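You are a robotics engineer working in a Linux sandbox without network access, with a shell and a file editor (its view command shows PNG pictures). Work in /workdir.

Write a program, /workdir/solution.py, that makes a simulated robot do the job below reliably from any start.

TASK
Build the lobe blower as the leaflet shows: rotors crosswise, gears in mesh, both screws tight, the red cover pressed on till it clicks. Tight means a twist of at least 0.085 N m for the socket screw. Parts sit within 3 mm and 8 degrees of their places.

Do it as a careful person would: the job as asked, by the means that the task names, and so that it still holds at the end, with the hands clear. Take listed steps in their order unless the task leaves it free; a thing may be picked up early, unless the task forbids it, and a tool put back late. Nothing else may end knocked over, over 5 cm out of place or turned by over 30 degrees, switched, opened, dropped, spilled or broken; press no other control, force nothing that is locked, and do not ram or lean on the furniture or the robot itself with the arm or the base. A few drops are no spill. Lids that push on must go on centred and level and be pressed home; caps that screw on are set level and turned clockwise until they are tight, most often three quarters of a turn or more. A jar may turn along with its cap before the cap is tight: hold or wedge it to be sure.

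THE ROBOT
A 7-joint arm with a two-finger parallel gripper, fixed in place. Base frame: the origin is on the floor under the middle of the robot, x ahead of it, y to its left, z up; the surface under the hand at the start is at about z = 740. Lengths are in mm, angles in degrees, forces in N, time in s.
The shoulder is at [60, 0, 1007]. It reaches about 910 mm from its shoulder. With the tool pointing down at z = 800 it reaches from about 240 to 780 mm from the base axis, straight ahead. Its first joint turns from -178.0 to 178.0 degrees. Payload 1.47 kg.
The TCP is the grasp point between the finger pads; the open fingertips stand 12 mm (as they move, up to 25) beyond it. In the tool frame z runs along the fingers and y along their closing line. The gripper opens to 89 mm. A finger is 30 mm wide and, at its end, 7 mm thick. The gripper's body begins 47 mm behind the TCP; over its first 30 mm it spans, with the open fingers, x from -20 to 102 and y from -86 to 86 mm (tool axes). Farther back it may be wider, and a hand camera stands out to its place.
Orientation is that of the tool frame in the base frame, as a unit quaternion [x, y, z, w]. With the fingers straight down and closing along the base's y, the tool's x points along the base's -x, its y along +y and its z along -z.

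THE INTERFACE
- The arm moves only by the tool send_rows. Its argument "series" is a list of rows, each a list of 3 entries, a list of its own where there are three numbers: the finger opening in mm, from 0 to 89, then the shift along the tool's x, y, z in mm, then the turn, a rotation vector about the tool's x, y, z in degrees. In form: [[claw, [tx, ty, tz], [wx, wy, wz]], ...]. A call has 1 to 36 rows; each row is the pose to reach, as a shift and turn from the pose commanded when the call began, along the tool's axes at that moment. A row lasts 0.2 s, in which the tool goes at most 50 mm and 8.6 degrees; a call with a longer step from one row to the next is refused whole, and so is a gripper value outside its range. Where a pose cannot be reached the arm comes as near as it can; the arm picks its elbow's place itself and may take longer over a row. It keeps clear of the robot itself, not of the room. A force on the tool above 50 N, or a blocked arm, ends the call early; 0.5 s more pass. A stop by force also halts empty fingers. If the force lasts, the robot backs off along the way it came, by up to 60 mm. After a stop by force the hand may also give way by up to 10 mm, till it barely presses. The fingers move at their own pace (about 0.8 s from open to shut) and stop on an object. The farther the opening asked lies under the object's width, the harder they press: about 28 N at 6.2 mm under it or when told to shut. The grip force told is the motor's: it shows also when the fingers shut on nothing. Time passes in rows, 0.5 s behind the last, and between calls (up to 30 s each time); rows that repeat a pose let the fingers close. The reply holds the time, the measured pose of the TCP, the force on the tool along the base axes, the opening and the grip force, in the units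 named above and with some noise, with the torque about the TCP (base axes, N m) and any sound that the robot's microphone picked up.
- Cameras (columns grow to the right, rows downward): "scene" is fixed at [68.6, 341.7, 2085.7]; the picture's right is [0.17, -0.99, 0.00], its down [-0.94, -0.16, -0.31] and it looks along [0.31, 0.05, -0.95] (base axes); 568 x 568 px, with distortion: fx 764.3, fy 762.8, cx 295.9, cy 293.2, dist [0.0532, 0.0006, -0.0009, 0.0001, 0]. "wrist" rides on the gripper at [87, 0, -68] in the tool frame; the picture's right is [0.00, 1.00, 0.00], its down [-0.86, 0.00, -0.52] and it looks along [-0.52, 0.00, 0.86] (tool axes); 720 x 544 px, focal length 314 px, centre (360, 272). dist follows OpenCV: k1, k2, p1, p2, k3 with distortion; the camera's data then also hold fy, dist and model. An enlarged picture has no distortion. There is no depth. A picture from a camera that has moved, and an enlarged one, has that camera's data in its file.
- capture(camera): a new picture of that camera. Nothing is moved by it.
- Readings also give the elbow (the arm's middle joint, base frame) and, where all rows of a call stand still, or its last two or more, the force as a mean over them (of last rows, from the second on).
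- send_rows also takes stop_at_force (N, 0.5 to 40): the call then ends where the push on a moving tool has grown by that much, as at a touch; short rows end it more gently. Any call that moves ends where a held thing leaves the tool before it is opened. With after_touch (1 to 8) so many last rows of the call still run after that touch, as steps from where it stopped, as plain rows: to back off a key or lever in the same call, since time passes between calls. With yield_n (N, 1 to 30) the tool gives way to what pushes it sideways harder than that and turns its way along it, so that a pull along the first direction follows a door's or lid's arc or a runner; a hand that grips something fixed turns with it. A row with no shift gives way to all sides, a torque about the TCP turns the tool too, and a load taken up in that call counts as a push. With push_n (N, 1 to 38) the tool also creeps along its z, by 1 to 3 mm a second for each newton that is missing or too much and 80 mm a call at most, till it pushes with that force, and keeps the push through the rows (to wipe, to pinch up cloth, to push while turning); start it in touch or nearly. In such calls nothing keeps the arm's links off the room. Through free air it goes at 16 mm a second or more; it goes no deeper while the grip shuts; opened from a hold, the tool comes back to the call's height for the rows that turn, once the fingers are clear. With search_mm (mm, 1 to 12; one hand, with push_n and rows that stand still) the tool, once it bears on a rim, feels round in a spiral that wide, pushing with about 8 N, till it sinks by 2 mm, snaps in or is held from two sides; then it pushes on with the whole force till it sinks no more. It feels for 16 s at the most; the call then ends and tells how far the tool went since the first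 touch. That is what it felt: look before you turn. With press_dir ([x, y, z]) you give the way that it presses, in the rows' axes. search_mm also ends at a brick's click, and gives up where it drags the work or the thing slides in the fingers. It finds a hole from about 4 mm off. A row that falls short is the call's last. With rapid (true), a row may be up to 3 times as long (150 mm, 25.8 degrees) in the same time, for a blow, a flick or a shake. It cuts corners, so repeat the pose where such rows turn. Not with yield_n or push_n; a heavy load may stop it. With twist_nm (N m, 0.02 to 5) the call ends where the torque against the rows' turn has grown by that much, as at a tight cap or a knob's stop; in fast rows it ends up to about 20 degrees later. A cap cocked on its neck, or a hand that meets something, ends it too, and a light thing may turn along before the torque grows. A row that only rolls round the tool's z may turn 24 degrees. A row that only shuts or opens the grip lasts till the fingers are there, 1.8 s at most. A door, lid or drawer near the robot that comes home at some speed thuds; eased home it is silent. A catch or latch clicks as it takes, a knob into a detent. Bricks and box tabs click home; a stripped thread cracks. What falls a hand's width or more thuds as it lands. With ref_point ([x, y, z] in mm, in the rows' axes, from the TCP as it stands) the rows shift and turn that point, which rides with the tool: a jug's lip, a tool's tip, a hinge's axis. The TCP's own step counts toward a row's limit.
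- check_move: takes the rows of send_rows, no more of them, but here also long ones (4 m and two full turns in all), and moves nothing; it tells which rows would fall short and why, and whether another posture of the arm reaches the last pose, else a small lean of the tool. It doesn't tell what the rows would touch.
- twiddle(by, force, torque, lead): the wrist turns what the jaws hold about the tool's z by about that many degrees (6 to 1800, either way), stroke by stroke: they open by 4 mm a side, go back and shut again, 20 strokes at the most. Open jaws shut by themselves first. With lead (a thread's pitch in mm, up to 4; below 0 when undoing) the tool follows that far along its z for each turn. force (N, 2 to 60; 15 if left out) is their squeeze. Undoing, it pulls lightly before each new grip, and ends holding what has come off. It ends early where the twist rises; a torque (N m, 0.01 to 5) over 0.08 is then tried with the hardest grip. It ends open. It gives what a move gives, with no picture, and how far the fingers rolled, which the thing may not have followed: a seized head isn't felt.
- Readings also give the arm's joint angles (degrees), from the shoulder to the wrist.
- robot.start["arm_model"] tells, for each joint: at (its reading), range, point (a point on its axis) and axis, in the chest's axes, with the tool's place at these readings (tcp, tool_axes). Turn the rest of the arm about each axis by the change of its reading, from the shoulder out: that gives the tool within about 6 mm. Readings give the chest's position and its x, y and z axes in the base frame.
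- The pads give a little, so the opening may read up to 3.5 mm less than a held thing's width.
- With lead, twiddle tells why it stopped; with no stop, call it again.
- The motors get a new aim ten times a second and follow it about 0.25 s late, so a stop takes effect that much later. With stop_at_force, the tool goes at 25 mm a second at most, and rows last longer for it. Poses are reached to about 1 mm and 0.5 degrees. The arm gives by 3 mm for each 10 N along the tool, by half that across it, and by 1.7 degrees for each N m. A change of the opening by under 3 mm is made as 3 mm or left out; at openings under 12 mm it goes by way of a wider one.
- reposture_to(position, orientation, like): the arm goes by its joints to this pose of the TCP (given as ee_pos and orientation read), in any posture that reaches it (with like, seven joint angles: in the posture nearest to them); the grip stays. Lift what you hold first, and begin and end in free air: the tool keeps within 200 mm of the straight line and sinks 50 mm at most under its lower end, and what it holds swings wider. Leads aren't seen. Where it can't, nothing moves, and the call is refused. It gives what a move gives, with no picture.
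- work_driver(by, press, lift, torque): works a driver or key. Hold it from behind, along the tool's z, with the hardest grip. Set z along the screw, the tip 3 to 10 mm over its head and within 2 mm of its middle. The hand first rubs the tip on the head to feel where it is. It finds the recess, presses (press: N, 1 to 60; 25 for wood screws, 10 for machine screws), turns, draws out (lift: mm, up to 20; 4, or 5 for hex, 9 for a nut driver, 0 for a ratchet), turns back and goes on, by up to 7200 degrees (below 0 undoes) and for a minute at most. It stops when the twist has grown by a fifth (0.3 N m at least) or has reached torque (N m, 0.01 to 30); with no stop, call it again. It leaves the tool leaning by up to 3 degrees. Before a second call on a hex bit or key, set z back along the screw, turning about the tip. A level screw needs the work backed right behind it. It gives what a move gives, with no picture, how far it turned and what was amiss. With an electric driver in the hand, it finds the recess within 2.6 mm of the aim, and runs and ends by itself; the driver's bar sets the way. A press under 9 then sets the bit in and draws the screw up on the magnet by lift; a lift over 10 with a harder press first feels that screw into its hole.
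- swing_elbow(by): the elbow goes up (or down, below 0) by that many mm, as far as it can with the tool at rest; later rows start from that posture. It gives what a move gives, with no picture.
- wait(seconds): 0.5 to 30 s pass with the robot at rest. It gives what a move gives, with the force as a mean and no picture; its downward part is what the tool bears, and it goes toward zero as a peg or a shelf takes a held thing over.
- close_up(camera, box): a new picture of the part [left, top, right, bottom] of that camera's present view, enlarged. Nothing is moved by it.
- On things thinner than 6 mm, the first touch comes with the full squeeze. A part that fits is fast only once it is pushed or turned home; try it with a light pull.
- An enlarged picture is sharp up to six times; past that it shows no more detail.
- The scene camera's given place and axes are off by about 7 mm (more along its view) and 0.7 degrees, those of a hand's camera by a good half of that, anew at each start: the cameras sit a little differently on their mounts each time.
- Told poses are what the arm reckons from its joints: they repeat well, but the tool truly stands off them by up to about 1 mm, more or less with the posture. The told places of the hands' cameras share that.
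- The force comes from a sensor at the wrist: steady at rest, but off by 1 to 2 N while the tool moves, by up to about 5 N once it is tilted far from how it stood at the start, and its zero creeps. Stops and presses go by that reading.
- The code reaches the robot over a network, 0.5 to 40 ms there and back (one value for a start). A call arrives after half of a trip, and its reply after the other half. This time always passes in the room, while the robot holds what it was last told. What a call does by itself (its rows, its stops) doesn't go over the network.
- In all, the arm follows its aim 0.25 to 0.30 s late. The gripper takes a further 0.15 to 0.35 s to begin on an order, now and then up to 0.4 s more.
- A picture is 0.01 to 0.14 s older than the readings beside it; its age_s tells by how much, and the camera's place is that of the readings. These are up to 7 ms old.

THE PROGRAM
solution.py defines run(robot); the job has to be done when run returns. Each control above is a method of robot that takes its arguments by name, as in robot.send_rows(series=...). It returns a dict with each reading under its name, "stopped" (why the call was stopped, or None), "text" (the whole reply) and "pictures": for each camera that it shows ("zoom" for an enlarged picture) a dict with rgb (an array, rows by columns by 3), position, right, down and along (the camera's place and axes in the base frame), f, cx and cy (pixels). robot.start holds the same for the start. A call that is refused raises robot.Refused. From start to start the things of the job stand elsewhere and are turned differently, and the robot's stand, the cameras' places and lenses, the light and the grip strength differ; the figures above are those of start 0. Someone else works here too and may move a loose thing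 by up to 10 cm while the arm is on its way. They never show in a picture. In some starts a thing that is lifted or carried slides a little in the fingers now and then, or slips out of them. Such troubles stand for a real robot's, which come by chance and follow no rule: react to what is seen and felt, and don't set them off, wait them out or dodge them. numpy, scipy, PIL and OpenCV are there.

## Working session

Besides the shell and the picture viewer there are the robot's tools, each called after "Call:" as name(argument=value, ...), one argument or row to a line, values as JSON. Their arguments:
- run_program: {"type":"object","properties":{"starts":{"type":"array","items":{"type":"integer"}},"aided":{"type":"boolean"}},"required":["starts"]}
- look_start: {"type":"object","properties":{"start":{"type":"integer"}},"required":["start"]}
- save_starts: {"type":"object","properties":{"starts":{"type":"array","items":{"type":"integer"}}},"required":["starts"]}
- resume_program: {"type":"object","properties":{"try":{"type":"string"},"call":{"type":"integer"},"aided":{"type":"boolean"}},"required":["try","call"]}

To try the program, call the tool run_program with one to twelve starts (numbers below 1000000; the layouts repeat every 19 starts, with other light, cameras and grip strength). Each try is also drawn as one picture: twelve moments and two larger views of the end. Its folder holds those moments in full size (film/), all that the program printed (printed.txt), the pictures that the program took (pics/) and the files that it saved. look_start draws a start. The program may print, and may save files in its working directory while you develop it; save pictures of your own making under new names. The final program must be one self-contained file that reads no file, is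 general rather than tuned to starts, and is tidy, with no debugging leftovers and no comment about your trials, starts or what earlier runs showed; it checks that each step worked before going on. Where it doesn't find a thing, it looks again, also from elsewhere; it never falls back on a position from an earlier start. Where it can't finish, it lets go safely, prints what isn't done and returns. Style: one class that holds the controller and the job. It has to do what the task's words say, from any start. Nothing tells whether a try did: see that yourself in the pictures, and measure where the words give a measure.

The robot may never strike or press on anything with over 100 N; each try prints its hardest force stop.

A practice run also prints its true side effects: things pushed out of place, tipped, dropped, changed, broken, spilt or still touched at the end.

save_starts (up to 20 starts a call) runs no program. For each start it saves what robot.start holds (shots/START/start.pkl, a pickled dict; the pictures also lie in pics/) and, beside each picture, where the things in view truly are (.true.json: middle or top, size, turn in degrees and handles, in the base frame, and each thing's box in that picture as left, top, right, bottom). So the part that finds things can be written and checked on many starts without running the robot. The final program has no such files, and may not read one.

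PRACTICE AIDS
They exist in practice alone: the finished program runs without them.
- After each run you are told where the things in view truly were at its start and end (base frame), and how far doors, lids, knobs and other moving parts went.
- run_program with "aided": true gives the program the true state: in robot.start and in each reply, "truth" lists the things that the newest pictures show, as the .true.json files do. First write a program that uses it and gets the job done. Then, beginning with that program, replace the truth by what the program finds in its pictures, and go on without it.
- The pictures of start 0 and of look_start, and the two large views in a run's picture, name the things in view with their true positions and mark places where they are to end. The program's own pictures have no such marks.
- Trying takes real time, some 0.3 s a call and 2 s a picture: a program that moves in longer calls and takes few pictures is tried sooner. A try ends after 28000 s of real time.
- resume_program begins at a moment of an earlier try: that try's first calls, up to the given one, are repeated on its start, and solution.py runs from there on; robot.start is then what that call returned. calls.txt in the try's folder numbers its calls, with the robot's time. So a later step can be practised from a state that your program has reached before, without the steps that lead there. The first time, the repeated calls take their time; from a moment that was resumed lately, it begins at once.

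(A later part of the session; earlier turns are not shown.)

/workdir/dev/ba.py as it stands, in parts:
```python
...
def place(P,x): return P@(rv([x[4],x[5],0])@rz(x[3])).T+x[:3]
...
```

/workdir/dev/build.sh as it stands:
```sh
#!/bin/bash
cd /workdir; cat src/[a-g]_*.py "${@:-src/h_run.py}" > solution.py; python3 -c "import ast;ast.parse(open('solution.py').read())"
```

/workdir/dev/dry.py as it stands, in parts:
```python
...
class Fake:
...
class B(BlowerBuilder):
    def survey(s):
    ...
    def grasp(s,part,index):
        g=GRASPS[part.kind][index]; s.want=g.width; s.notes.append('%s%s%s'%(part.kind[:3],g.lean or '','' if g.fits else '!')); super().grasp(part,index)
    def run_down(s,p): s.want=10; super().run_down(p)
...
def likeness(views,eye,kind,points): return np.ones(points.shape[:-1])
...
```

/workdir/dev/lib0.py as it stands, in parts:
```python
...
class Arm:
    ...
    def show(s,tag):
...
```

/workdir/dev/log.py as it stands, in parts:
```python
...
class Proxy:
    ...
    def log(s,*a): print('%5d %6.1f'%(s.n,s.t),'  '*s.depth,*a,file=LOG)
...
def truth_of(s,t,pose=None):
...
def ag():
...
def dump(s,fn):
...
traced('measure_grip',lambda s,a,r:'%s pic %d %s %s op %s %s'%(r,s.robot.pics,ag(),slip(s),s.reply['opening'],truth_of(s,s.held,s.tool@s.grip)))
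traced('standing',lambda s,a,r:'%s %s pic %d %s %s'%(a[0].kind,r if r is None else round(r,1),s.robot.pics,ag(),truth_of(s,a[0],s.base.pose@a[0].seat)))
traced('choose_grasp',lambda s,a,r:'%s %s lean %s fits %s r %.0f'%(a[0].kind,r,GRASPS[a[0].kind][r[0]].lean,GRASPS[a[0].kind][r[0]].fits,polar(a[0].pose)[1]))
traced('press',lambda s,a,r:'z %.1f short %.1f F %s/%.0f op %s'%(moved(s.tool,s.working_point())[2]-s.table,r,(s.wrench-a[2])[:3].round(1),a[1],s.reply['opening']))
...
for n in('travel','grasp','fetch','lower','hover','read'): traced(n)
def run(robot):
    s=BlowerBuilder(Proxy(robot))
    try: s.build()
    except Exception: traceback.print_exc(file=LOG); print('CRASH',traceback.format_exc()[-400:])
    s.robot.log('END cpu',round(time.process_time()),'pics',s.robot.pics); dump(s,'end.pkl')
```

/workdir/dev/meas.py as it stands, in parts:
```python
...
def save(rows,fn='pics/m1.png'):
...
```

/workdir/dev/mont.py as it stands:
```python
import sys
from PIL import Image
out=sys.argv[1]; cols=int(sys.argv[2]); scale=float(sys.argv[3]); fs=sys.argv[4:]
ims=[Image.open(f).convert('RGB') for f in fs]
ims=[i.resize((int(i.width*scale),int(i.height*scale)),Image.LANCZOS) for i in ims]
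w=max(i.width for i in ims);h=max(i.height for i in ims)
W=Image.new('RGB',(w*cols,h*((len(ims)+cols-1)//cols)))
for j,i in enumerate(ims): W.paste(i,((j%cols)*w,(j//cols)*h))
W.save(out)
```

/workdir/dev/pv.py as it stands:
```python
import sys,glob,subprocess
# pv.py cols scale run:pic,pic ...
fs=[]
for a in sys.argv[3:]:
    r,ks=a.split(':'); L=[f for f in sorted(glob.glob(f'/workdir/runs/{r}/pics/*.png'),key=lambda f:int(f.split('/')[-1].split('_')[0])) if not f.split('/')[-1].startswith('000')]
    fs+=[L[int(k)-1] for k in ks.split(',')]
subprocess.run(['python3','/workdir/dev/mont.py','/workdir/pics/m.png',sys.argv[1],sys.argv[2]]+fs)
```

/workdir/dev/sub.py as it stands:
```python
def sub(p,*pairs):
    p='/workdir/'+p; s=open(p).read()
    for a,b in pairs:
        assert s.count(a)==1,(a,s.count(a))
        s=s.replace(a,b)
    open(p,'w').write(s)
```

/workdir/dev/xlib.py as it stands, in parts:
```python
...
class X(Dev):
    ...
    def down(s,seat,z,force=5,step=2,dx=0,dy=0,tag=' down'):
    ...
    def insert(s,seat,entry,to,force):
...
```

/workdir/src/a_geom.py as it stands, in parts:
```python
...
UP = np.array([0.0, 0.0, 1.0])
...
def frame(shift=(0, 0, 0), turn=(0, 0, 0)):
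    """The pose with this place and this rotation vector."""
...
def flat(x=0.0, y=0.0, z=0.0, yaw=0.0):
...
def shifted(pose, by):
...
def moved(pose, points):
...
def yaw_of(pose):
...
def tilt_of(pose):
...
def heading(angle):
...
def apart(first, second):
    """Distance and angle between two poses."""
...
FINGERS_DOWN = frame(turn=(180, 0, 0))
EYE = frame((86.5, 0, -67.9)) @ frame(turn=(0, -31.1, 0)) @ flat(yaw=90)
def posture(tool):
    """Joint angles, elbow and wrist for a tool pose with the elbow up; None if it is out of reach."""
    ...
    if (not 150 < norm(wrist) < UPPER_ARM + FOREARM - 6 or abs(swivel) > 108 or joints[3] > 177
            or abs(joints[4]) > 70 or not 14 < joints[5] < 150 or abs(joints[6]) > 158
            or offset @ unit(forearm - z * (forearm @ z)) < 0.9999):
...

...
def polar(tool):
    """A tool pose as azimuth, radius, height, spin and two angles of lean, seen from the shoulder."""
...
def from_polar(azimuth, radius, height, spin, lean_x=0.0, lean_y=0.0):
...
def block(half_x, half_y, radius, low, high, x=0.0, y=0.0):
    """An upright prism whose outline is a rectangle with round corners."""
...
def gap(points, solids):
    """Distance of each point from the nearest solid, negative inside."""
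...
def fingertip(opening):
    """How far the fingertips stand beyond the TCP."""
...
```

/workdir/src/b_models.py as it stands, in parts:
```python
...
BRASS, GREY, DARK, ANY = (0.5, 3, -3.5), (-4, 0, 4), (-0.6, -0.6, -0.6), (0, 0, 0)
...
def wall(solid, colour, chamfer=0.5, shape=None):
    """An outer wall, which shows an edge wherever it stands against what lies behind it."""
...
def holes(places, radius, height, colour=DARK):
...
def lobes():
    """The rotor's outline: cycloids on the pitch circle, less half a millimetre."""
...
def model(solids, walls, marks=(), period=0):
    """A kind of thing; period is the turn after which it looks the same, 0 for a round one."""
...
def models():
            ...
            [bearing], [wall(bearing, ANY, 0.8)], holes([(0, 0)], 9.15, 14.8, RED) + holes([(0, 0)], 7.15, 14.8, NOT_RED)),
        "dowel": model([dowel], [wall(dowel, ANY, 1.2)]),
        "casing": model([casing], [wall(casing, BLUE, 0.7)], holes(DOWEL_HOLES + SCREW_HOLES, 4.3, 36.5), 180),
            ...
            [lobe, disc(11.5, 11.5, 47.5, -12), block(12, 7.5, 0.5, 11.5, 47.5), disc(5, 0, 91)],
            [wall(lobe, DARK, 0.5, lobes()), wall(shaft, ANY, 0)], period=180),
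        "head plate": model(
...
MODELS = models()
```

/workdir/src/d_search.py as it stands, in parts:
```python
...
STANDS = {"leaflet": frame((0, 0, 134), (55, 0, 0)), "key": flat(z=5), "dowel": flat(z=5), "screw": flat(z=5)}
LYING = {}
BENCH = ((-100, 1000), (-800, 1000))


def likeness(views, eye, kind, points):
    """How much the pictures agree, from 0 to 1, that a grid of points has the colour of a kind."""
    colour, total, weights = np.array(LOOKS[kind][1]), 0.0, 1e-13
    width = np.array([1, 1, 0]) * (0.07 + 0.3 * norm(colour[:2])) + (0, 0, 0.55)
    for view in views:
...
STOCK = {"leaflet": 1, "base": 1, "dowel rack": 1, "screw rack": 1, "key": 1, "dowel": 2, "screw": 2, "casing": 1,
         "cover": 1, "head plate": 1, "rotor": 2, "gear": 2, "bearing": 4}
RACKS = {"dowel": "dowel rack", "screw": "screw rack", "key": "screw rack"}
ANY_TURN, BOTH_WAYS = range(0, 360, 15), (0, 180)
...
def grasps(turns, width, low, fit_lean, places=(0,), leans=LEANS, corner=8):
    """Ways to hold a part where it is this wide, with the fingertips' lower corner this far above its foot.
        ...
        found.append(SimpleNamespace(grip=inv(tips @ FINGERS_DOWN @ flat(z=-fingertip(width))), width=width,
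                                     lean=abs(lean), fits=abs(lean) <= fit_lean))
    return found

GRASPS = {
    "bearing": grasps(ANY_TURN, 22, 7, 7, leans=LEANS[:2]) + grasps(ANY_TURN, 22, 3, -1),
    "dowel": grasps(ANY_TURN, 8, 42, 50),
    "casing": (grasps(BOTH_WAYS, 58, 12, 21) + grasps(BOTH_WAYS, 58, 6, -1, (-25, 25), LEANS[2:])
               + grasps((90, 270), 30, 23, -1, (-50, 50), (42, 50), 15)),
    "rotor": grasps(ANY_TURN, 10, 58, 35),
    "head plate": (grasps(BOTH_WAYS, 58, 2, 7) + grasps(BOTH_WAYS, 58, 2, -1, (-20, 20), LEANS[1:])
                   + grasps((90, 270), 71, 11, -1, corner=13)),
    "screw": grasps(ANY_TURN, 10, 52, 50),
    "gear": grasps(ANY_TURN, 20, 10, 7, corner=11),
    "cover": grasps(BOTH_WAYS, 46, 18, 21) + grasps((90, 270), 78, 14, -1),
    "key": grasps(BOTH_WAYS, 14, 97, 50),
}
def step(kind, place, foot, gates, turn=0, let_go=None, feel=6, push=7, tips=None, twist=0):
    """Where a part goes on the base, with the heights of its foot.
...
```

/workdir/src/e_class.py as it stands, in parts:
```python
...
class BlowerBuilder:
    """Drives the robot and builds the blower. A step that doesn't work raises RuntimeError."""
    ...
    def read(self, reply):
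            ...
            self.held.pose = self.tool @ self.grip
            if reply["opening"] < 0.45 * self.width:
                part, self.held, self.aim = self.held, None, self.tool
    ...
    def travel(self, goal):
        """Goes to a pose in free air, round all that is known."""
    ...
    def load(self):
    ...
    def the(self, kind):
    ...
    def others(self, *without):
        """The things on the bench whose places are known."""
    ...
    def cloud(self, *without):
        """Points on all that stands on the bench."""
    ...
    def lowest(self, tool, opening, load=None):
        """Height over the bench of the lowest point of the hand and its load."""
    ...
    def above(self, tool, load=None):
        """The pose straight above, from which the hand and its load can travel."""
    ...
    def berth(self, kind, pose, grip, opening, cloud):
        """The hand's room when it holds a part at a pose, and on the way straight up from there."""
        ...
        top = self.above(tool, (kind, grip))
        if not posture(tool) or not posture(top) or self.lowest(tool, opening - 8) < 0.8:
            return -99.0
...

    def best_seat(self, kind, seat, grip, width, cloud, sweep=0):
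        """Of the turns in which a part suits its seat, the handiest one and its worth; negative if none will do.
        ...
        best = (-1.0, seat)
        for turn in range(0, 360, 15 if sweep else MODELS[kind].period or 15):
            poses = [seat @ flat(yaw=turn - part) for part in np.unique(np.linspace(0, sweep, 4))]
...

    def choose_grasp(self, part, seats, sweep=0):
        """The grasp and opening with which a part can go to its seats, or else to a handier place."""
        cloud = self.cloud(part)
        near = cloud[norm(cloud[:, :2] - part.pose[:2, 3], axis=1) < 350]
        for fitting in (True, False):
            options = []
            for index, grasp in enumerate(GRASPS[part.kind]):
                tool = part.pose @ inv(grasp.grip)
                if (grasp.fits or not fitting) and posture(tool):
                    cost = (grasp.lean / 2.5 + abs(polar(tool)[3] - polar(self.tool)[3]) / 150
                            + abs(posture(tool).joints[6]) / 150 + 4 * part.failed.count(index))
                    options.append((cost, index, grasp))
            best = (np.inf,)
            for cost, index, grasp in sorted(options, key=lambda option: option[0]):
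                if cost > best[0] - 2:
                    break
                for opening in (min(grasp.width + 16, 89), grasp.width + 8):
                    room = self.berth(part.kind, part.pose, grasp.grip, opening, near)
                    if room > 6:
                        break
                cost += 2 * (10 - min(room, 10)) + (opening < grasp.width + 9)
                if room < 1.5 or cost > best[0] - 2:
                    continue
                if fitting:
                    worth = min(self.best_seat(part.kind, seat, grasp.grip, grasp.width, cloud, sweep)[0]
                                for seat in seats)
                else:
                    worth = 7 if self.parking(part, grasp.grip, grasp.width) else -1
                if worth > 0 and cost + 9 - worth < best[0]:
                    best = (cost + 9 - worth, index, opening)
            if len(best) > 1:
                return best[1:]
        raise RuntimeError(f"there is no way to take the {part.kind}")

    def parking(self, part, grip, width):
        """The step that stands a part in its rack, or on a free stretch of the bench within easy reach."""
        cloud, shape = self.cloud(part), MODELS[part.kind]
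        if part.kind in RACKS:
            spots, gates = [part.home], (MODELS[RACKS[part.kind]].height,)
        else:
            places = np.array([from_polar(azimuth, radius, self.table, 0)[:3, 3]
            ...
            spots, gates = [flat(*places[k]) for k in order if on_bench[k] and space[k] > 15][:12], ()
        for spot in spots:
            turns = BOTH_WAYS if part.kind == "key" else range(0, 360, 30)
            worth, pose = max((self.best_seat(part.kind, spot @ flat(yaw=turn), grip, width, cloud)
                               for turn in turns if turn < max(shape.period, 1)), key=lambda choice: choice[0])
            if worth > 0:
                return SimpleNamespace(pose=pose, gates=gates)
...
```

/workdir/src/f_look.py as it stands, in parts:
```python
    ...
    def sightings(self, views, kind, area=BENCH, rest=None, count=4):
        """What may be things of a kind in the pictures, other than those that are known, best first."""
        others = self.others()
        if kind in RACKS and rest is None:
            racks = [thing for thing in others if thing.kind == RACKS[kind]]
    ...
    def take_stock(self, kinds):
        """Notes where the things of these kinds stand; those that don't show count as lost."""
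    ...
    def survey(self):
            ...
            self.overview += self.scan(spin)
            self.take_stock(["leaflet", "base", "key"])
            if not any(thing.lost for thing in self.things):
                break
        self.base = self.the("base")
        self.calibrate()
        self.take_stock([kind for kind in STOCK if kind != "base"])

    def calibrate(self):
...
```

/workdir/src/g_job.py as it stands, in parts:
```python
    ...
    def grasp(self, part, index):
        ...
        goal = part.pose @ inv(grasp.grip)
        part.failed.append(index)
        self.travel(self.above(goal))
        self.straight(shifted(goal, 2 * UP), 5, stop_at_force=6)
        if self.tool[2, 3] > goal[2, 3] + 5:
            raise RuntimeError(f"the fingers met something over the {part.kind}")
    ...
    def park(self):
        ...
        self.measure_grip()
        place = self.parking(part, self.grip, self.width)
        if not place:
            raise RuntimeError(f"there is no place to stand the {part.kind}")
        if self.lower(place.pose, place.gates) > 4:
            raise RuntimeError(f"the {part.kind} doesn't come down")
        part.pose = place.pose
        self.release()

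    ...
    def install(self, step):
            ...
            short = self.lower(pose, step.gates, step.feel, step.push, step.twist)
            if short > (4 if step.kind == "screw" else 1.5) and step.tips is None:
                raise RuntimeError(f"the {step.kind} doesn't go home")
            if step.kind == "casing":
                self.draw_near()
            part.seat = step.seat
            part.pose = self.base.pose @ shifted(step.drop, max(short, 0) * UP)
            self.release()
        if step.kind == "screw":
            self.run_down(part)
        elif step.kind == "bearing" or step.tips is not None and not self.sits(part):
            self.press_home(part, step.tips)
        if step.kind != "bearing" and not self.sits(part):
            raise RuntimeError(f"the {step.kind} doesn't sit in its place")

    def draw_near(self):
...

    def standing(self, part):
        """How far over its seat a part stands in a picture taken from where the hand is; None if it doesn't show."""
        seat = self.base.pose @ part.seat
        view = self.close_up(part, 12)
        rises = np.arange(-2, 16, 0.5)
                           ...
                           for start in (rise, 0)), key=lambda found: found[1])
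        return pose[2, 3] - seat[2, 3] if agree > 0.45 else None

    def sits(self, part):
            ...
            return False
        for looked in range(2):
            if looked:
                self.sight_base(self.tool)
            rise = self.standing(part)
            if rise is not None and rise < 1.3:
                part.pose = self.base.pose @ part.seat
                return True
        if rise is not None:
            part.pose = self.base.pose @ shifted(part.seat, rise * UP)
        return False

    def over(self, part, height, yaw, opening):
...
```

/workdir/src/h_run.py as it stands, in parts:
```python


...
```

View /workdir/pics/m.png

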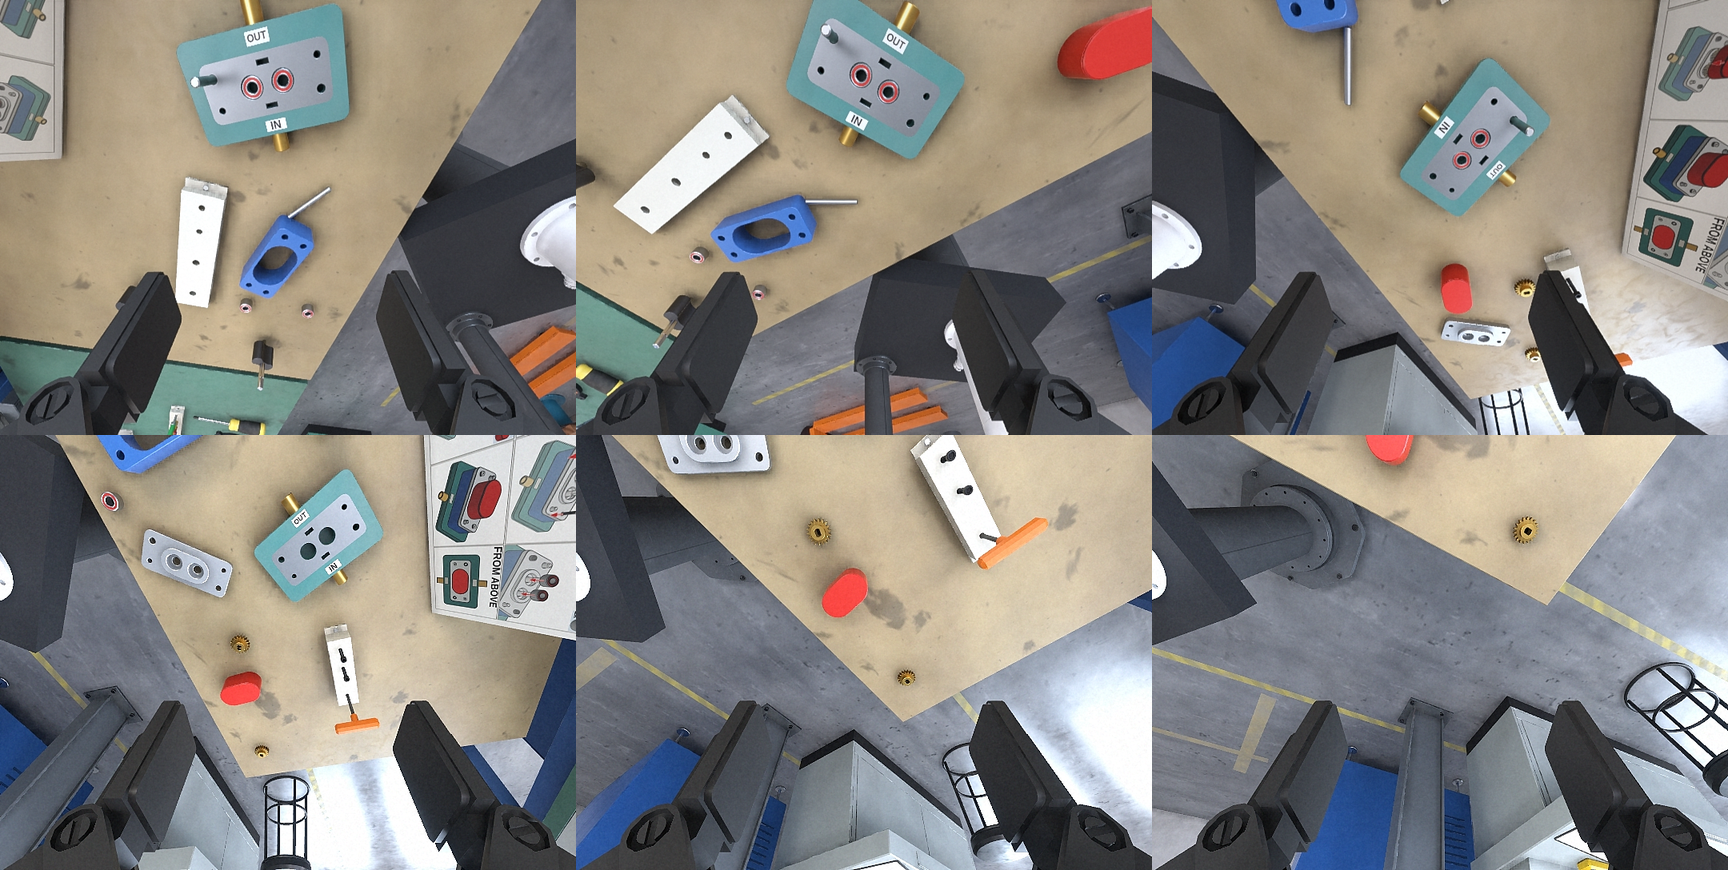

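```bash
cd /workdir && python3 -c "
import pickle
s=pickle.load(open('shots/0/start.pkl','rb'))
m=s['arm_model']
for k,v in m.items(): print(k, [j['range'] for j in v] if k=='joints' else str(v)[:300])
"; python3 dev/pv.py 3 0.8 021_start2:38,39,40 >/dev/null; grep -h "measure_grip" runs/021_*/log.txt | awk '{print $7,$8,$9}' | head -0; python3 - <<'EOF'
from PIL import Image
import glob
f=sorted(glob.glob('/workdir/runs/021_start2/pics/*_wrist.png'))[8]
im=Image.open(f).crop((120,300,280,520)).resize((640,880),Image.LANCZOS)
g=Image.open('/workdir/runs/021_start5/pics/276_zoom.png')
W=Image.new('RGB',(1360,880)); W.paste(im,(0,0)); W.paste(g,(640,0)); W.save('/workdir/pics/m.png')
EOF
```

```text
at [44.35, 2.11, 1.48, 101.43, -0.1, 76.45, -134.17]
range [[-175.0, 175.0], [-116.0, 118.0], [-175.0, 175.0], [-3.0, 181.0], [-175.0, 175.0], [-95.0, 178.0], [-175.0, 175.0]]
point [[60.0, 0.0, 0.0], [60.0, 0.0, 0.0], [67.7, 7.5, 292.8], [104.3, 45.2, 290.9], [349.0, 297.0, 286.0], [349.0, 297.0, 286.0], [402.0, 351.5, 189.1]]
axis [[0.0, 0.0, 1.0], [-0.699, 0.7151, 0.0], [0.0263, 0.0258, 0.9993], [-0.7172, 0.6968, 0.001], [0.6773, 0.6975, -0.2341], [-0.7175, 0.6965, -0.0007], [0.0006, -0.0004, -1.0]]
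slides [False, False, False, False, False, False, False]
tcp [402.0, 351.4, 39.3]
tool_axes [[-1.0, -0.0003, -0.0006], [-0.0003, 1.0, -0.0004], [0.0006, -0.0004, -1.0]]
```

View /workdir/pics/m.png

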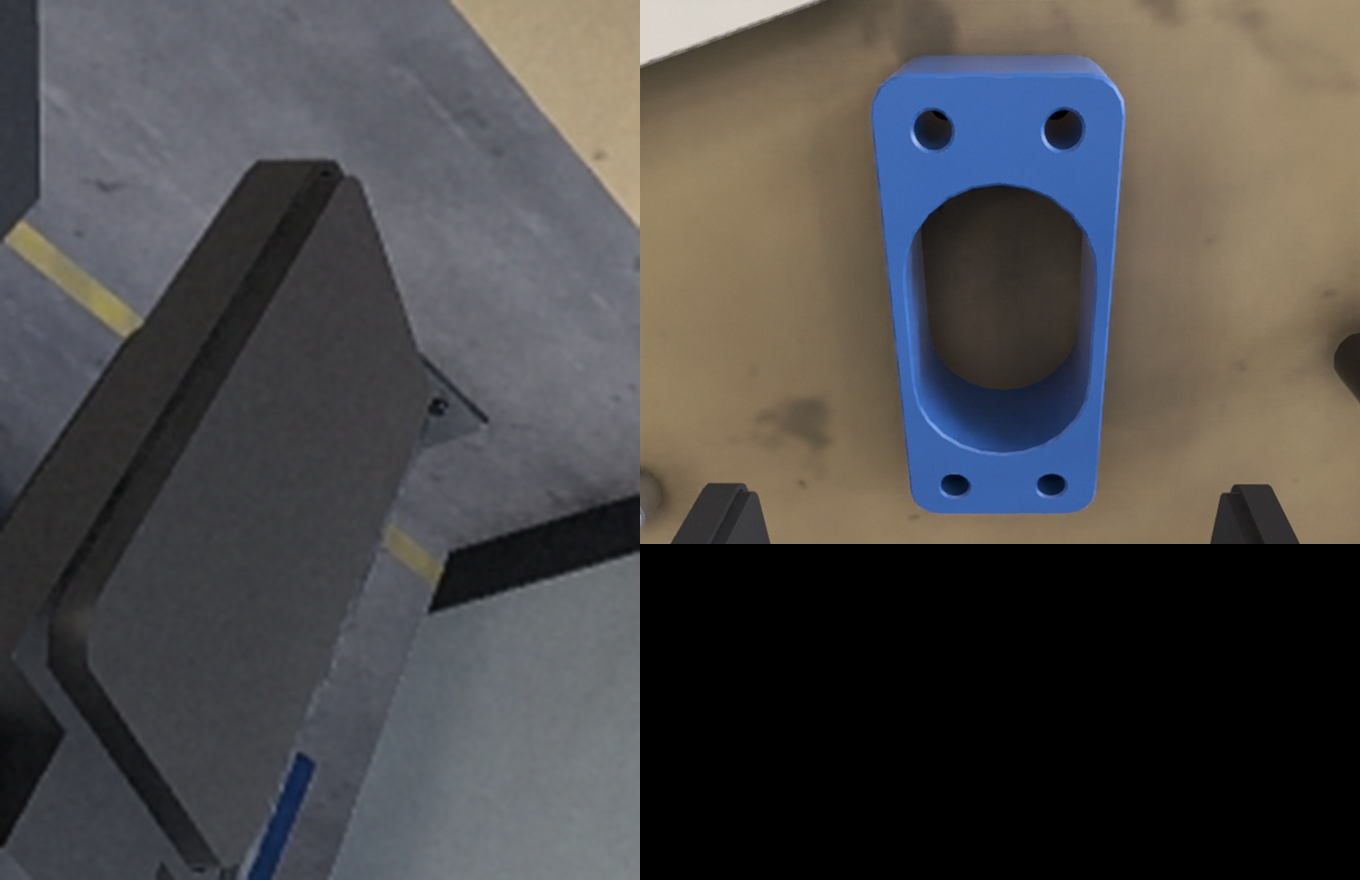

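```bash
cd /workdir && python3 - <<'EOF'
import sys; sys.path.insert(0,'dev')
from sub import sub
sub('src/a_geom.py',('abs(joints[4]) > 70','abs(joints[4]) > 110'))
sub('src/b_models.py',
 ('"dowel": model([dowel], [wall(dowel, ANY, 1.2)]),','"dowel": model([dowel], [wall(dowel, ANY, 1.2)], holes([(0, 0)], 2.8, 72, ANY)),'),
 ('''            [wall(lobe, DARK, 0.5, lobes()), wall(shaft, ANY, 0)], period=180),''',
  '''            [wall(lobe, DARK, 0.5, lobes()), wall(shaft, ANY, 0), wall(block(4.9, 3.5, 1.8, 74, 91), ANY, 1)], period=180),'''))
sub('src/d_search.py',
 ('LYING = {}\n','''LYING = {
    "dowel": [frame((0, 36, 4), (90, 0, 0))],
    "screw": [frame((0, 30, 3), (88, 0, 0))],
    "rotor": [frame((0, 40, 11.5), (90, 0, 0))],
    "key": [frame((0, 80, 2.6), (87.6, 0, 0))],
    "bearing": [frame((0, 7.5, 11), (90, 0, 0))],
}
'''),
 ('''GRASPS = {''','''def lifts(width, depth, heights, leans=(50, 60, 75)):
    """Ways to hold a part that lies with its y axis up, the fingertips' lower corner this deep under its axis."""
    found = []
    for height, lean, turn in product(heights, leans, BOTH_WAYS):
        tips = frame((0, -depth, height), (-lean, 0, 0)) @ flat(0, 15, 0, 90 + turn)
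        found.append(SimpleNamespace(grip=inv(tips @ FINGERS_DOWN @ flat(z=-fingertip(width))), width=width,
                                     lean=110 - lean, fits=False))
    return found


GRASPS = {'''),
 ('+ grasps(ANY_TURN, 22, 3, -1),','+ grasps(ANY_TURN, 22, 3, -1) + lifts(22, 9, (14,), (35, 45)),'),
 ('grasps(ANY_TURN, 8, 42, 50),','grasps(ANY_TURN, 8, 42, 50) + lifts(8, 2.9, (52, 66)),'),
 ('grasps(ANY_TURN, 10, 58, 35),','grasps(ANY_TURN, 10, 58, 35) + lifts(47, 9, (38,), (35, 45, 60)) + lifts(10, 9, (75,), (35, 45, 60)),'),
 ('grasps(ANY_TURN, 10, 52, 50),','grasps(ANY_TURN, 10, 52, 50) + lifts(10, 3.9, (58,), (42, 50, 60, 75)),'),
 ('grasps(BOTH_WAYS, 14, 97, 50),','grasps(BOTH_WAYS, 14, 97, 50) + lifts(73, 5.8, (107,), (35, 45, 60)),'),
)
sub('src/e_class.py',
 ('if reply["opening"] < 0.45 * self.width:','if reply["opening"] < 0.45 * self.width or "left the tool" in (reply.get("stopped") or ""):'),
 ('def best_seat(self, kind, seat, grip, width, cloud, sweep=0):','def best_seat(self, kind, seat, grip, width, cloud, sweep=0, period=None):'),
 ('15 if sweep else MODELS[kind].period or 15):','period or (15 if sweep else MODELS[kind].period or 15)):'),
 ('''        for spot in spots:
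            turns = BOTH_WAYS if part.kind == "key" else range(0, 360, 30)
            worth, pose = max((self.best_seat(part.kind, spot @ flat(yaw=turn), grip, width, cloud)
                               for turn in turns if turn < max(shape.period, 1)), key=lambda choice: choice[0])
''','''        for spot, period in product(spots, (360, 180) if part.kind == "key" else (15,)):
            worth, pose = self.best_seat(part.kind, spot, grip, width, cloud, period=period)
'''))
sub('src/f_look.py',
 ('''        others = self.others()
        if kind in RACKS and''','''        others = [thing for thing in self.others() if RACKS.get(thing.kind) != kind]
        if kind in RACKS and'''),
 ('''            self.take_stock(["leaflet", "base", "key"])
            if not any(thing.lost for thing in self.things):
                break
        self.base = self.the("base")
        self.calibrate()
        self.take_stock([kind for kind in STOCK if kind != "base"])
''','''            if self.eye is EYE:
                self.take_stock(["leaflet", "base", "key"])
                self.base = self.the("base")
                self.calibrate()
            self.take_stock([kind for kind in STOCK if kind != "base"])
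            if not any(thing.lost for thing in self.things):
                return
        for kind in ("dowel rack", "screw rack"):
            self.find(self.the(kind))
'''))
sub('src/g_job.py',
 ('''        part.failed.append(index)
''','''        part.failed.append(index)
        if apart(part.pose, part.home)[0] < 8:
            part.home = flat(*part.pose[:3, 3], yaw_of(part.pose))
'''),
 ('''            if short > (4 if step.kind == "screw" else 1.5) and step.tips is None:
                raise RuntimeError(f"the {step.kind} doesn't go home")
''','''            if short > (4 if step.kind == "screw" else 1.5) and step.tips is None:
                if short > 10 or step.kind == "screw" or self.standing(part, step.seat) > 1.3:
                    raise RuntimeError(f"the {step.kind} doesn't go home")
                short = 0
'''),
 ('''    def standing(self, part):
        """How far over its seat a part stands in a picture taken from where the hand is; None if it doesn't show."""
        seat = self.base.pose @ part.seat
''','''    def standing(self, part, seat):
        """How far over a seat on the base a part shows from where the hand is; infinite if it doesn't show."""
        seat = self.base.pose @ seat
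'''),
 ('if agree > 0.45 else None','if agree > 0.45 else np.inf'),
 ('''        for looked in range(2):
            if looked:
                self.sight_base(self.tool)
            rise = self.standing(part)
            if rise is not None and rise < 1.3:
                part.pose = self.base.pose @ part.seat
                return True
        if rise is not None:
            part.pose = self.base.pose @ shifted(part.seat, rise * UP)
        return False
''','''        rise = self.standing(part, part.seat)
        if rise > 1.3:
            self.sight_base(self.tool)
            rise = min(rise, self.standing(part, part.seat))
        if np.isfinite(rise):
            part.pose = self.base.pose @ shifted(part.seat, rise * (rise > 1.3) * UP)
        return rise < (2.5 if part.kind == "rotor" else 1.3)
'''),
 ('''        if step.kind == "screw":
            self.run_down(part)
        elif step.kind == "bearing" or step.tips is not None and not self.sits(part):
            self.press_home(part, step.tips)
        if step.kind != "bearing" and not self.sits(part):
            raise RuntimeError(f"the {step.kind} doesn't sit in its place")
''','''        if step.kind == "bearing":
            return self.press_home(part, step.tips)
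        if step.kind == "screw":
            self.run_down(part)
        if self.sits(part):
            return
        if step.tips is not None:
            self.press_home(part, step.tips)
        if step.tips is None or not self.sits(part):
            raise RuntimeError(f"the {step.kind} doesn't sit in its place")
'''))
sub('dev/log.py',
 ("r if r is None else round(r,1),s.robot.pics,ag(),truth_of(s,a[0],s.base.pose@a[0].seat)","round(r,1),s.robot.pics,ag(),truth_of(s,a[0],s.base.pose@a[1])"),
 ("def run(robot):",'''import copy
CTX=open('ctx.pkl','wb')
def keep(name):
    f=getattr(BlowerBuilder,name)
    def g(s,*a,**k):
        st=copy.deepcopy(({k:v for k,v in s.__dict__.items() if k not in('robot','reply','overview')},a,k)); op=s.reply['opening']; n=s.robot.pics; r=None
        try: r=f(s,*a,**k); return r
        finally: pickle.dump(dict(name=name,state=st,opening=op,pic=n+1,last=s.robot.pics,truth=s.robot.truth,result=r,call=s.robot.n,grip=s.grip),CTX); CTX.flush()
    setattr(BlowerBuilder,name,g)
for n in('spot','measure_grip','standing','find'): keep(n)
def run(robot):'''),
 ("    s=BlowerBuilder(Proxy(robot))\n","    s=BlowerBuilder(Proxy(robot))\n    global print\n    _p=print\n    def print(*a,**k):\n        if k: return _p(*a,**k)\n        s.robot.log('PRINT',*a)\n        if not a[0].startswith('Trying'): _p(a[0][:110])\n"))
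s=open('dev/log.py').read().replace("    _p=print\n","    import builtins; _p=builtins.print\n"); open('dev/log.py','w').write(s)
EOF
cat > dev/lie.py <<'EOF'
import sys; A=sys.argv[1:]; sys.argv=sys.argv[:1]
exec(open('dev/dry.py').read())
rng=np.random.default_rng(int(A[1]) if len(A)>1 else 0)
for kind in A[0].split(','):
    res=[]
    for i in range(0,19):
        R=Fake(i); b=B(R); R.b=b; b.i=i; b.notes=[]; b.survey(); part=b.the(kind); cloud=b.cloud(part)
        for _ in range(200):
            c=part.pose[:2,3]+(b.base.pose[:2,3]-part.pose[:2,3])*rng.random()+rng.normal(0,40,2); P=flat(*c,740,rng.uniform(0,360))@LYING[kind][0]
            if gap(moved(inv(P),cloud),MODELS[kind].solids).min()>1: break
        part.pose=P; t=time.process_time()
        try:
            k,o=b.choose_grasp(part,[b.base.pose@flat(0,0,100)]); g=GRASPS[kind][k]; b.want=g.width; b.opening=o; b.travel(b.above(P@inv(g.grip))); b.grasp(part,k); b.park(); res.append('%d'%(110-g.lean)+'/%d'%g.width+('f' if g.fits else ''))
        except RuntimeError as e: res.append('X('+str(e)[9:22]+')')
        if time.process_time()-t>6: res[-1]+='[%.0fs]'%(time.process_time()-t)
    print(kind,*res,flush=True)
EOF
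(python3 dev/lie.py dowel,screw,bearing > /tmp/d0.txt 2>&1 &); timeout 500 python3 dev/lie.py rotor,key; sleep 10; cat /tmp/d0.txt
```

```text
rotor 60/10 60/10 60/47 60/10 60/47 60/10 60/47 X(no way to tak) X(no way to tak) X(no way to tak) X(no way to tak) 60/47 60/10 X(no way to tak) X(no way to tak) X(no way to tak) 60/47 60/47 X(no way to tak)
key 45/73 60/73 X(no way to tak) 60/73 X(no way to tak) 60/73 X(no way to tak) X(no way to tak) X(no way to tak) 60/73 X(no way to tak) X(no way to tak) X(no way to tak) X(no way to tak) X(no way to tak) 45/73 60/73 X(no way to tak) 45/73
dowel 75/8 75/8 75/8 X(no way to tak) 60/8 75/8 75/8 X(no way to tak) X(no way to tak) 75/8 X(no way to tak) X(no way to tak) 75/8 75/8 75/8 60/8 75/8 X(no way to tak) X(no way to tak)
```

```bash
cd /workdir && cat /tmp/d0.txt | tail -2; cat > dev/lie2.py <<'EOF'
import sys; A=sys.argv[1:]; sys.argv=sys.argv[:1]
exec(open('dev/dry.py').read())
# feasibility of leaned tools: radius x direction of lean (0 = hand leans outward, i.e. fingers point in)
for lean,z in((30,770),(45,770),(45,865),(60,800),(60,900),(75,810),(90,810)):
    print('lean',lean,'z',z)
    for r in(300,400,500,600,700,780):
        row=''
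        for d in range(0,181,15):
            ok=[posture(flat(60+r,0,z,d)@frame(turn=(0,lean,0))@flat(yaw=t)@FINGERS_DOWN) is not None for t in(0,180)]
            row+='.UDB'[ok[1]+2*ok[0]]
        print('  %d %s'%(r,row),end='')
    print()
EOF
python3 dev/lie2.py
```

```text
dowel 75/8 75/8 75/8 X(no way to tak) 60/8 75/8 75/8 X(no way to tak) X(no way to tak) 75/8 X(no way to tak) X(no way to tak) 75/8 75/8 75/8 60/8 75/8 X(no way to tak) X(no way to tak)
screw X(no way to tak) 75/10 75/10 X(no way to tak) X(no way to tak) 60/10 75/10 X(no way to tak) 75/10 75/10 75/10 X(no way to tak) 75/10 X(no way to tak) 75/10 X(no way to tak) 60/10 X(no way to tak) X(no way to tak)
lean 30 z 770
  300 DDDDBBBBBB...  400 DDDBBBBBBB...  500 DDDBBBBBBB...  600 ..BBBBBBBB...  700 ......BBBBB..  780 .........BBBU
lean 45 z 770
  300 DDDDDDBBBB...  400 DDDDBBBBBB...  500 DDDBBBBBBB...  600 ....BBBBBBB..  700 .......BBBB..  780 ........BBB..
lean 45 z 865
  300 DDDDBBBBBB...  400 DDDBBBBBBBB..  500 DDDBBBBBBBB..  600 ....BBBBBBB..  700 .......BBBB..  780 ........BBB..
lean 60 z 800
  300 DDDDDDDDDD...  400 DDDDBBBBBD...  500 ...BBBBBBB...  600 .....BBBBB...  700 .......BBB...  780 ........BBB..
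lean 60 z 900
  300 DDDDBBBBBB...  400 DDDBBBBBBBB..  500 ...BBBBBBB...  600 .....BBBBB...  700 .......BBBB..  780 ........BBB..
lean 75 z 810
  300 DDDDDDDDDDD..  400 DDDDBBBDDD...  500 ....BBBBBD...  600 ......BBBB...  700 .......BBB...  780 ........BB...
lean 90 z 810
  300 DDDDDDDDDDDB.  400 ..DBBDDDDD...  500 ....BBBBDD...  600 ......BBB....  700 .......BB....  780 .............
```

```bash
cd /workdir && python3 - <<'EOF'
import sys; sys.path.insert(0,'dev')
from sub import sub
s=open('src/e_class.py').read()
s=s[:s.index('    def choose_grasp')]+'''    def choose_grasp(self, part, seats, sweep=0):
        """The grasp and opening with which a part can go to its seats, or else be stood or laid in a handier place."""
        cloud = self.cloud(part)
        near = cloud[norm(cloud[:, :2] - part.pose[:2, 3], axis=1) < 400]
        options = []
        for index, grasp in enumerate(GRASPS[part.kind]):
            tool = part.pose @ inv(grasp.grip)
            if posture(tool) and tool[2, 2] < -0.5:
                options.append((grasp.cost + abs(polar(tool)[3] - polar(self.tool)[3]) / 150
                                + abs(posture(tool).joints[6]) / 150 + 4 * part.failed.count(index), index, grasp))
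        for aim in ("seat", "stand", "lay"):
            best, spots = (np.inf,), [] if aim == "seat" else self.spots(part, aim == "lay")
            for cost, index, grasp in sorted(options, key=lambda option: option[0]):
                if cost > best[0] - 2 or aim == "seat" and not grasp.fits:
                    continue
                for opening in (min(grasp.width + 16, 89), grasp.width + 8):
                    room = self.berth(part.kind, part.pose, grasp.grip, opening, near)
                    if room > 6:
                        break
                cost += 2 * (10 - min(room, 10)) + (opening < grasp.width + 9)
                if room < 0.8 or cost > best[0] - 2:
                    continue
                if aim == "seat":
                    worth = min(self.best_seat(part.kind, seat, grasp.grip, grasp.width, cloud, sweep)[0]
                                for seat in seats)
                else:
                    worth = -1 if self.parking(part, spots, grasp.grip, grasp.width) is None else 7
                if worth > 0 and cost + 9 - worth < best[0]:
                    best = (cost + 9 - worth, index, opening)
            if len(best) > 1:
                return best[1:]
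        raise RuntimeError(f"there is no way to take the {part.kind}")

    def spots(self, part, lying=False):
        """Poses in which a part may be put down: in its rack, or on a free stretch of the bench within easy reach."""
        if part.kind in RACKS and not lying:
            return [part.home]
        if lying and part.kind not in LYING:
            return []
        rest = LYING[part.kind][0] if lying else np.eye(4)
        grid = [flat(*from_polar(azimuth, radius, self.table, 0)[:3, 3], azimuth)
                for azimuth in range(-90, 91, 4) for radius in range(340, 521 if lying else 641, 25)]
        places = np.array(grid)[:, :3, 3]
        radius = norm(moved(rest, MODELS[part.kind].points)[:, :2], axis=1).max()
        around = np.array([places + (radius + 25) * heading(angle) for angle in range(0, 360, 30)])
        on_bench = np.sort(likeness(self.overview, self.eye, "bench", around), axis=0)[2] > 0.4
        cloud = self.cloud(part)
        space = cKDTree(cloud[:, :2]).query(places[:, :2])[0] - radius
        order = np.argsort(norm(places - part.pose[:3, 3], axis=1) / 15 - np.minimum(space, 60))
        spots = [grid[k] for k in order if on_bench[k] and space[k] > 8]
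        if not lying:
            return spots[:12]
        raising = [grasp for grasp in GRASPS[part.kind] if grasp.raises]
        spots = (spot @ flat(yaw=turn) @ rest for spot in spots[:40] for turn in BOTH_WAYS)
        return list(islice((spot for spot in spots if any(
            self.berth(part.kind, spot, grasp.grip, grasp.width + 10, cloud) > 6 for grasp in raising)), 8))

    def parking(self, part, spots, grip, width):
        """The first of these spots, turned as suits the hand, at which a part that is so held can be put down."""
        cloud = self.cloud(part)
        for spot in spots:
            for period in (360,) if tilt_of(spot) > 45 else (360, 180) if part.kind == "key" else (15,):
                worth, pose = self.best_seat(part.kind, spot, grip, width, cloud, period=period)
                if worth > 0:
                    return pose
        return None
'''
open('src/e_class.py','w').write(s)
sub('src/e_class.py',('self.lowest(tool, opening - 8) < 0.8','self.lowest(tool, opening - 8) < 0.7'))
sub('src/d_search.py',
 ('lean=abs(lean), fits=abs(lean) <= fit_lean))','cost=abs(lean) / 2.5, fits=abs(lean) <= fit_lean, raises=False))'),
 ('lean=110 - lean, fits=False))','cost=(110 - lean) / 5, fits=False, raises=lean <= 50))'),
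 ('leans=(50, 60, 75)):','leans=(42, 50, 60, 75, 90)):'),
 ('lifts(22, 9, (14,), (35, 45))','lifts(22, 9, (14,), (35, 45)) + lifts(22, 9, (22,), (90,))'),
 ('lifts(47, 9, (38,), (35, 45, 60)) + lifts(10, 9, (75,), (35, 45, 60))','lifts(47, 9, (40,)) + lifts(10, 9, (80,))'),
 ('lifts(10, 3.9, (58,), (42, 50, 60, 75))','lifts(10, 3.9, (58,)) + lifts(6, 2.6, (45,), (75, 90))'),
 ('lifts(73, 5.8, (107,), (35, 45, 60))','lifts(73, 5.8, (107,), (35, 45, 60)) + lifts(11, 4.6, (96,), (90,))'))
sub('src/g_job.py',
 ('''        place = self.parking(part, self.grip, self.width)
        if not place:
            raise RuntimeError(f"there is no place to stand the {part.kind}")
        if self.lower(place.pose, place.gates) > 4:
            raise RuntimeError(f"the {part.kind} doesn't come down")
        part.pose = place.pose
''','''        for lying in (False, True):
            pose = self.parking(part, self.spots(part, lying), self.grip, self.width)
            if pose is not None:
                break
        else:
            raise RuntimeError(f"there is no place to put the {part.kind}")
        gates = (MODELS[RACKS[part.kind]].height,) if part.kind in RACKS and not lying else ()
        if self.lower(pose, gates, push=4) > 4:
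            raise RuntimeError(f"the {part.kind} doesn't come down")
        part.pose = pose
'''))
sub('dev/log.py',("GRASPS[a[0].kind][r[0]].lean,","tilt_of(GRASPS[a[0].kind][r[0]].grip@FINGERS_DOWN).round(),"))
sub('dev/dry.py',("g.lean or ''","round(tilt_of(g.grip@FINGERS_DOWN)) or ''"))
s=open('dev/lie.py').read()
s=s[:s.index('        try:')]+'''        import io
        try: b.fetch(part,[b.base.pose@flat(0,0,100)]); res.append('>'.join(n[3:].strip('!') or '0' for n in b.notes if n!='park'))
        except RuntimeError as e: res.append('X(%s %s r%.0f)'%('>'.join(n[3:] for n in b.notes if n!='park'),str(e)[9:22],polar(part.pose)[1]))
        if time.process_time()-t>10: res[-1]+='[%.0fs]'%(time.process_time()-t)
    print(kind,*res,flush=True)
'''
open('dev/lie.py','w').write(s)
EOF
(python3 dev/lie.py dowel,screw,bearing > /tmp/d0.txt 2>&1 &); timeout 500 python3 dev/lie.py rotor,key; sleep 30; cat /tmp/d0.txt
```

```text
rotor 90>0 75>0 60>0 90>0 90>0 90>0 90>0 75>0 90>90>0 X( no way to tak r379) 90>90>0 90>0 90>0 90>90>0 90>90>0 90>0 90>0 60>0 90>0
key 45>21 60>21 X( no way to tak r584) 60>28 90>60>0 60>0 90>60>0 X( no way to tak r527) 90>60>21 60>7 90>60>0 90>60>0 X( no way to tak r654) 90>60>28 90>60>0 45>0 60>7 90>60>28 45>0
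dowel 75>0 75>0 75>0 X( no way to tak r463) 60>0 75>0 75>0 90>75>0 X( no way to tak r451) 75>0 X( no way to tak r553) X( no way to tak r518) 75>0 75>0 75>0 75>0 75>0 90>75>0 X( no way to tak r420)
screw X( no way to tak r510) 75>0 75>0 90>75>0 X( no way to tak r439) 60>0 75>0 90>75>0 60>0 42>0 75>0 X( no way to tak r544) 75>7 X( no way to tak r727) 75>0 90>75>0 60>0 X( no way to tak r590) 90>75>0
```

```bash
cd /workdir && dev/build.sh dev/log.py && timeout 100 python3 dev/dry.py 12 | cut -c1-200
```

```text
L 12 The blower is built.
    bea7 bea dow dow cas21 rot rot35 hea scr7 scr14 key28 park bea bea gea gea cov sim 892 cpu 21 bad 0
```

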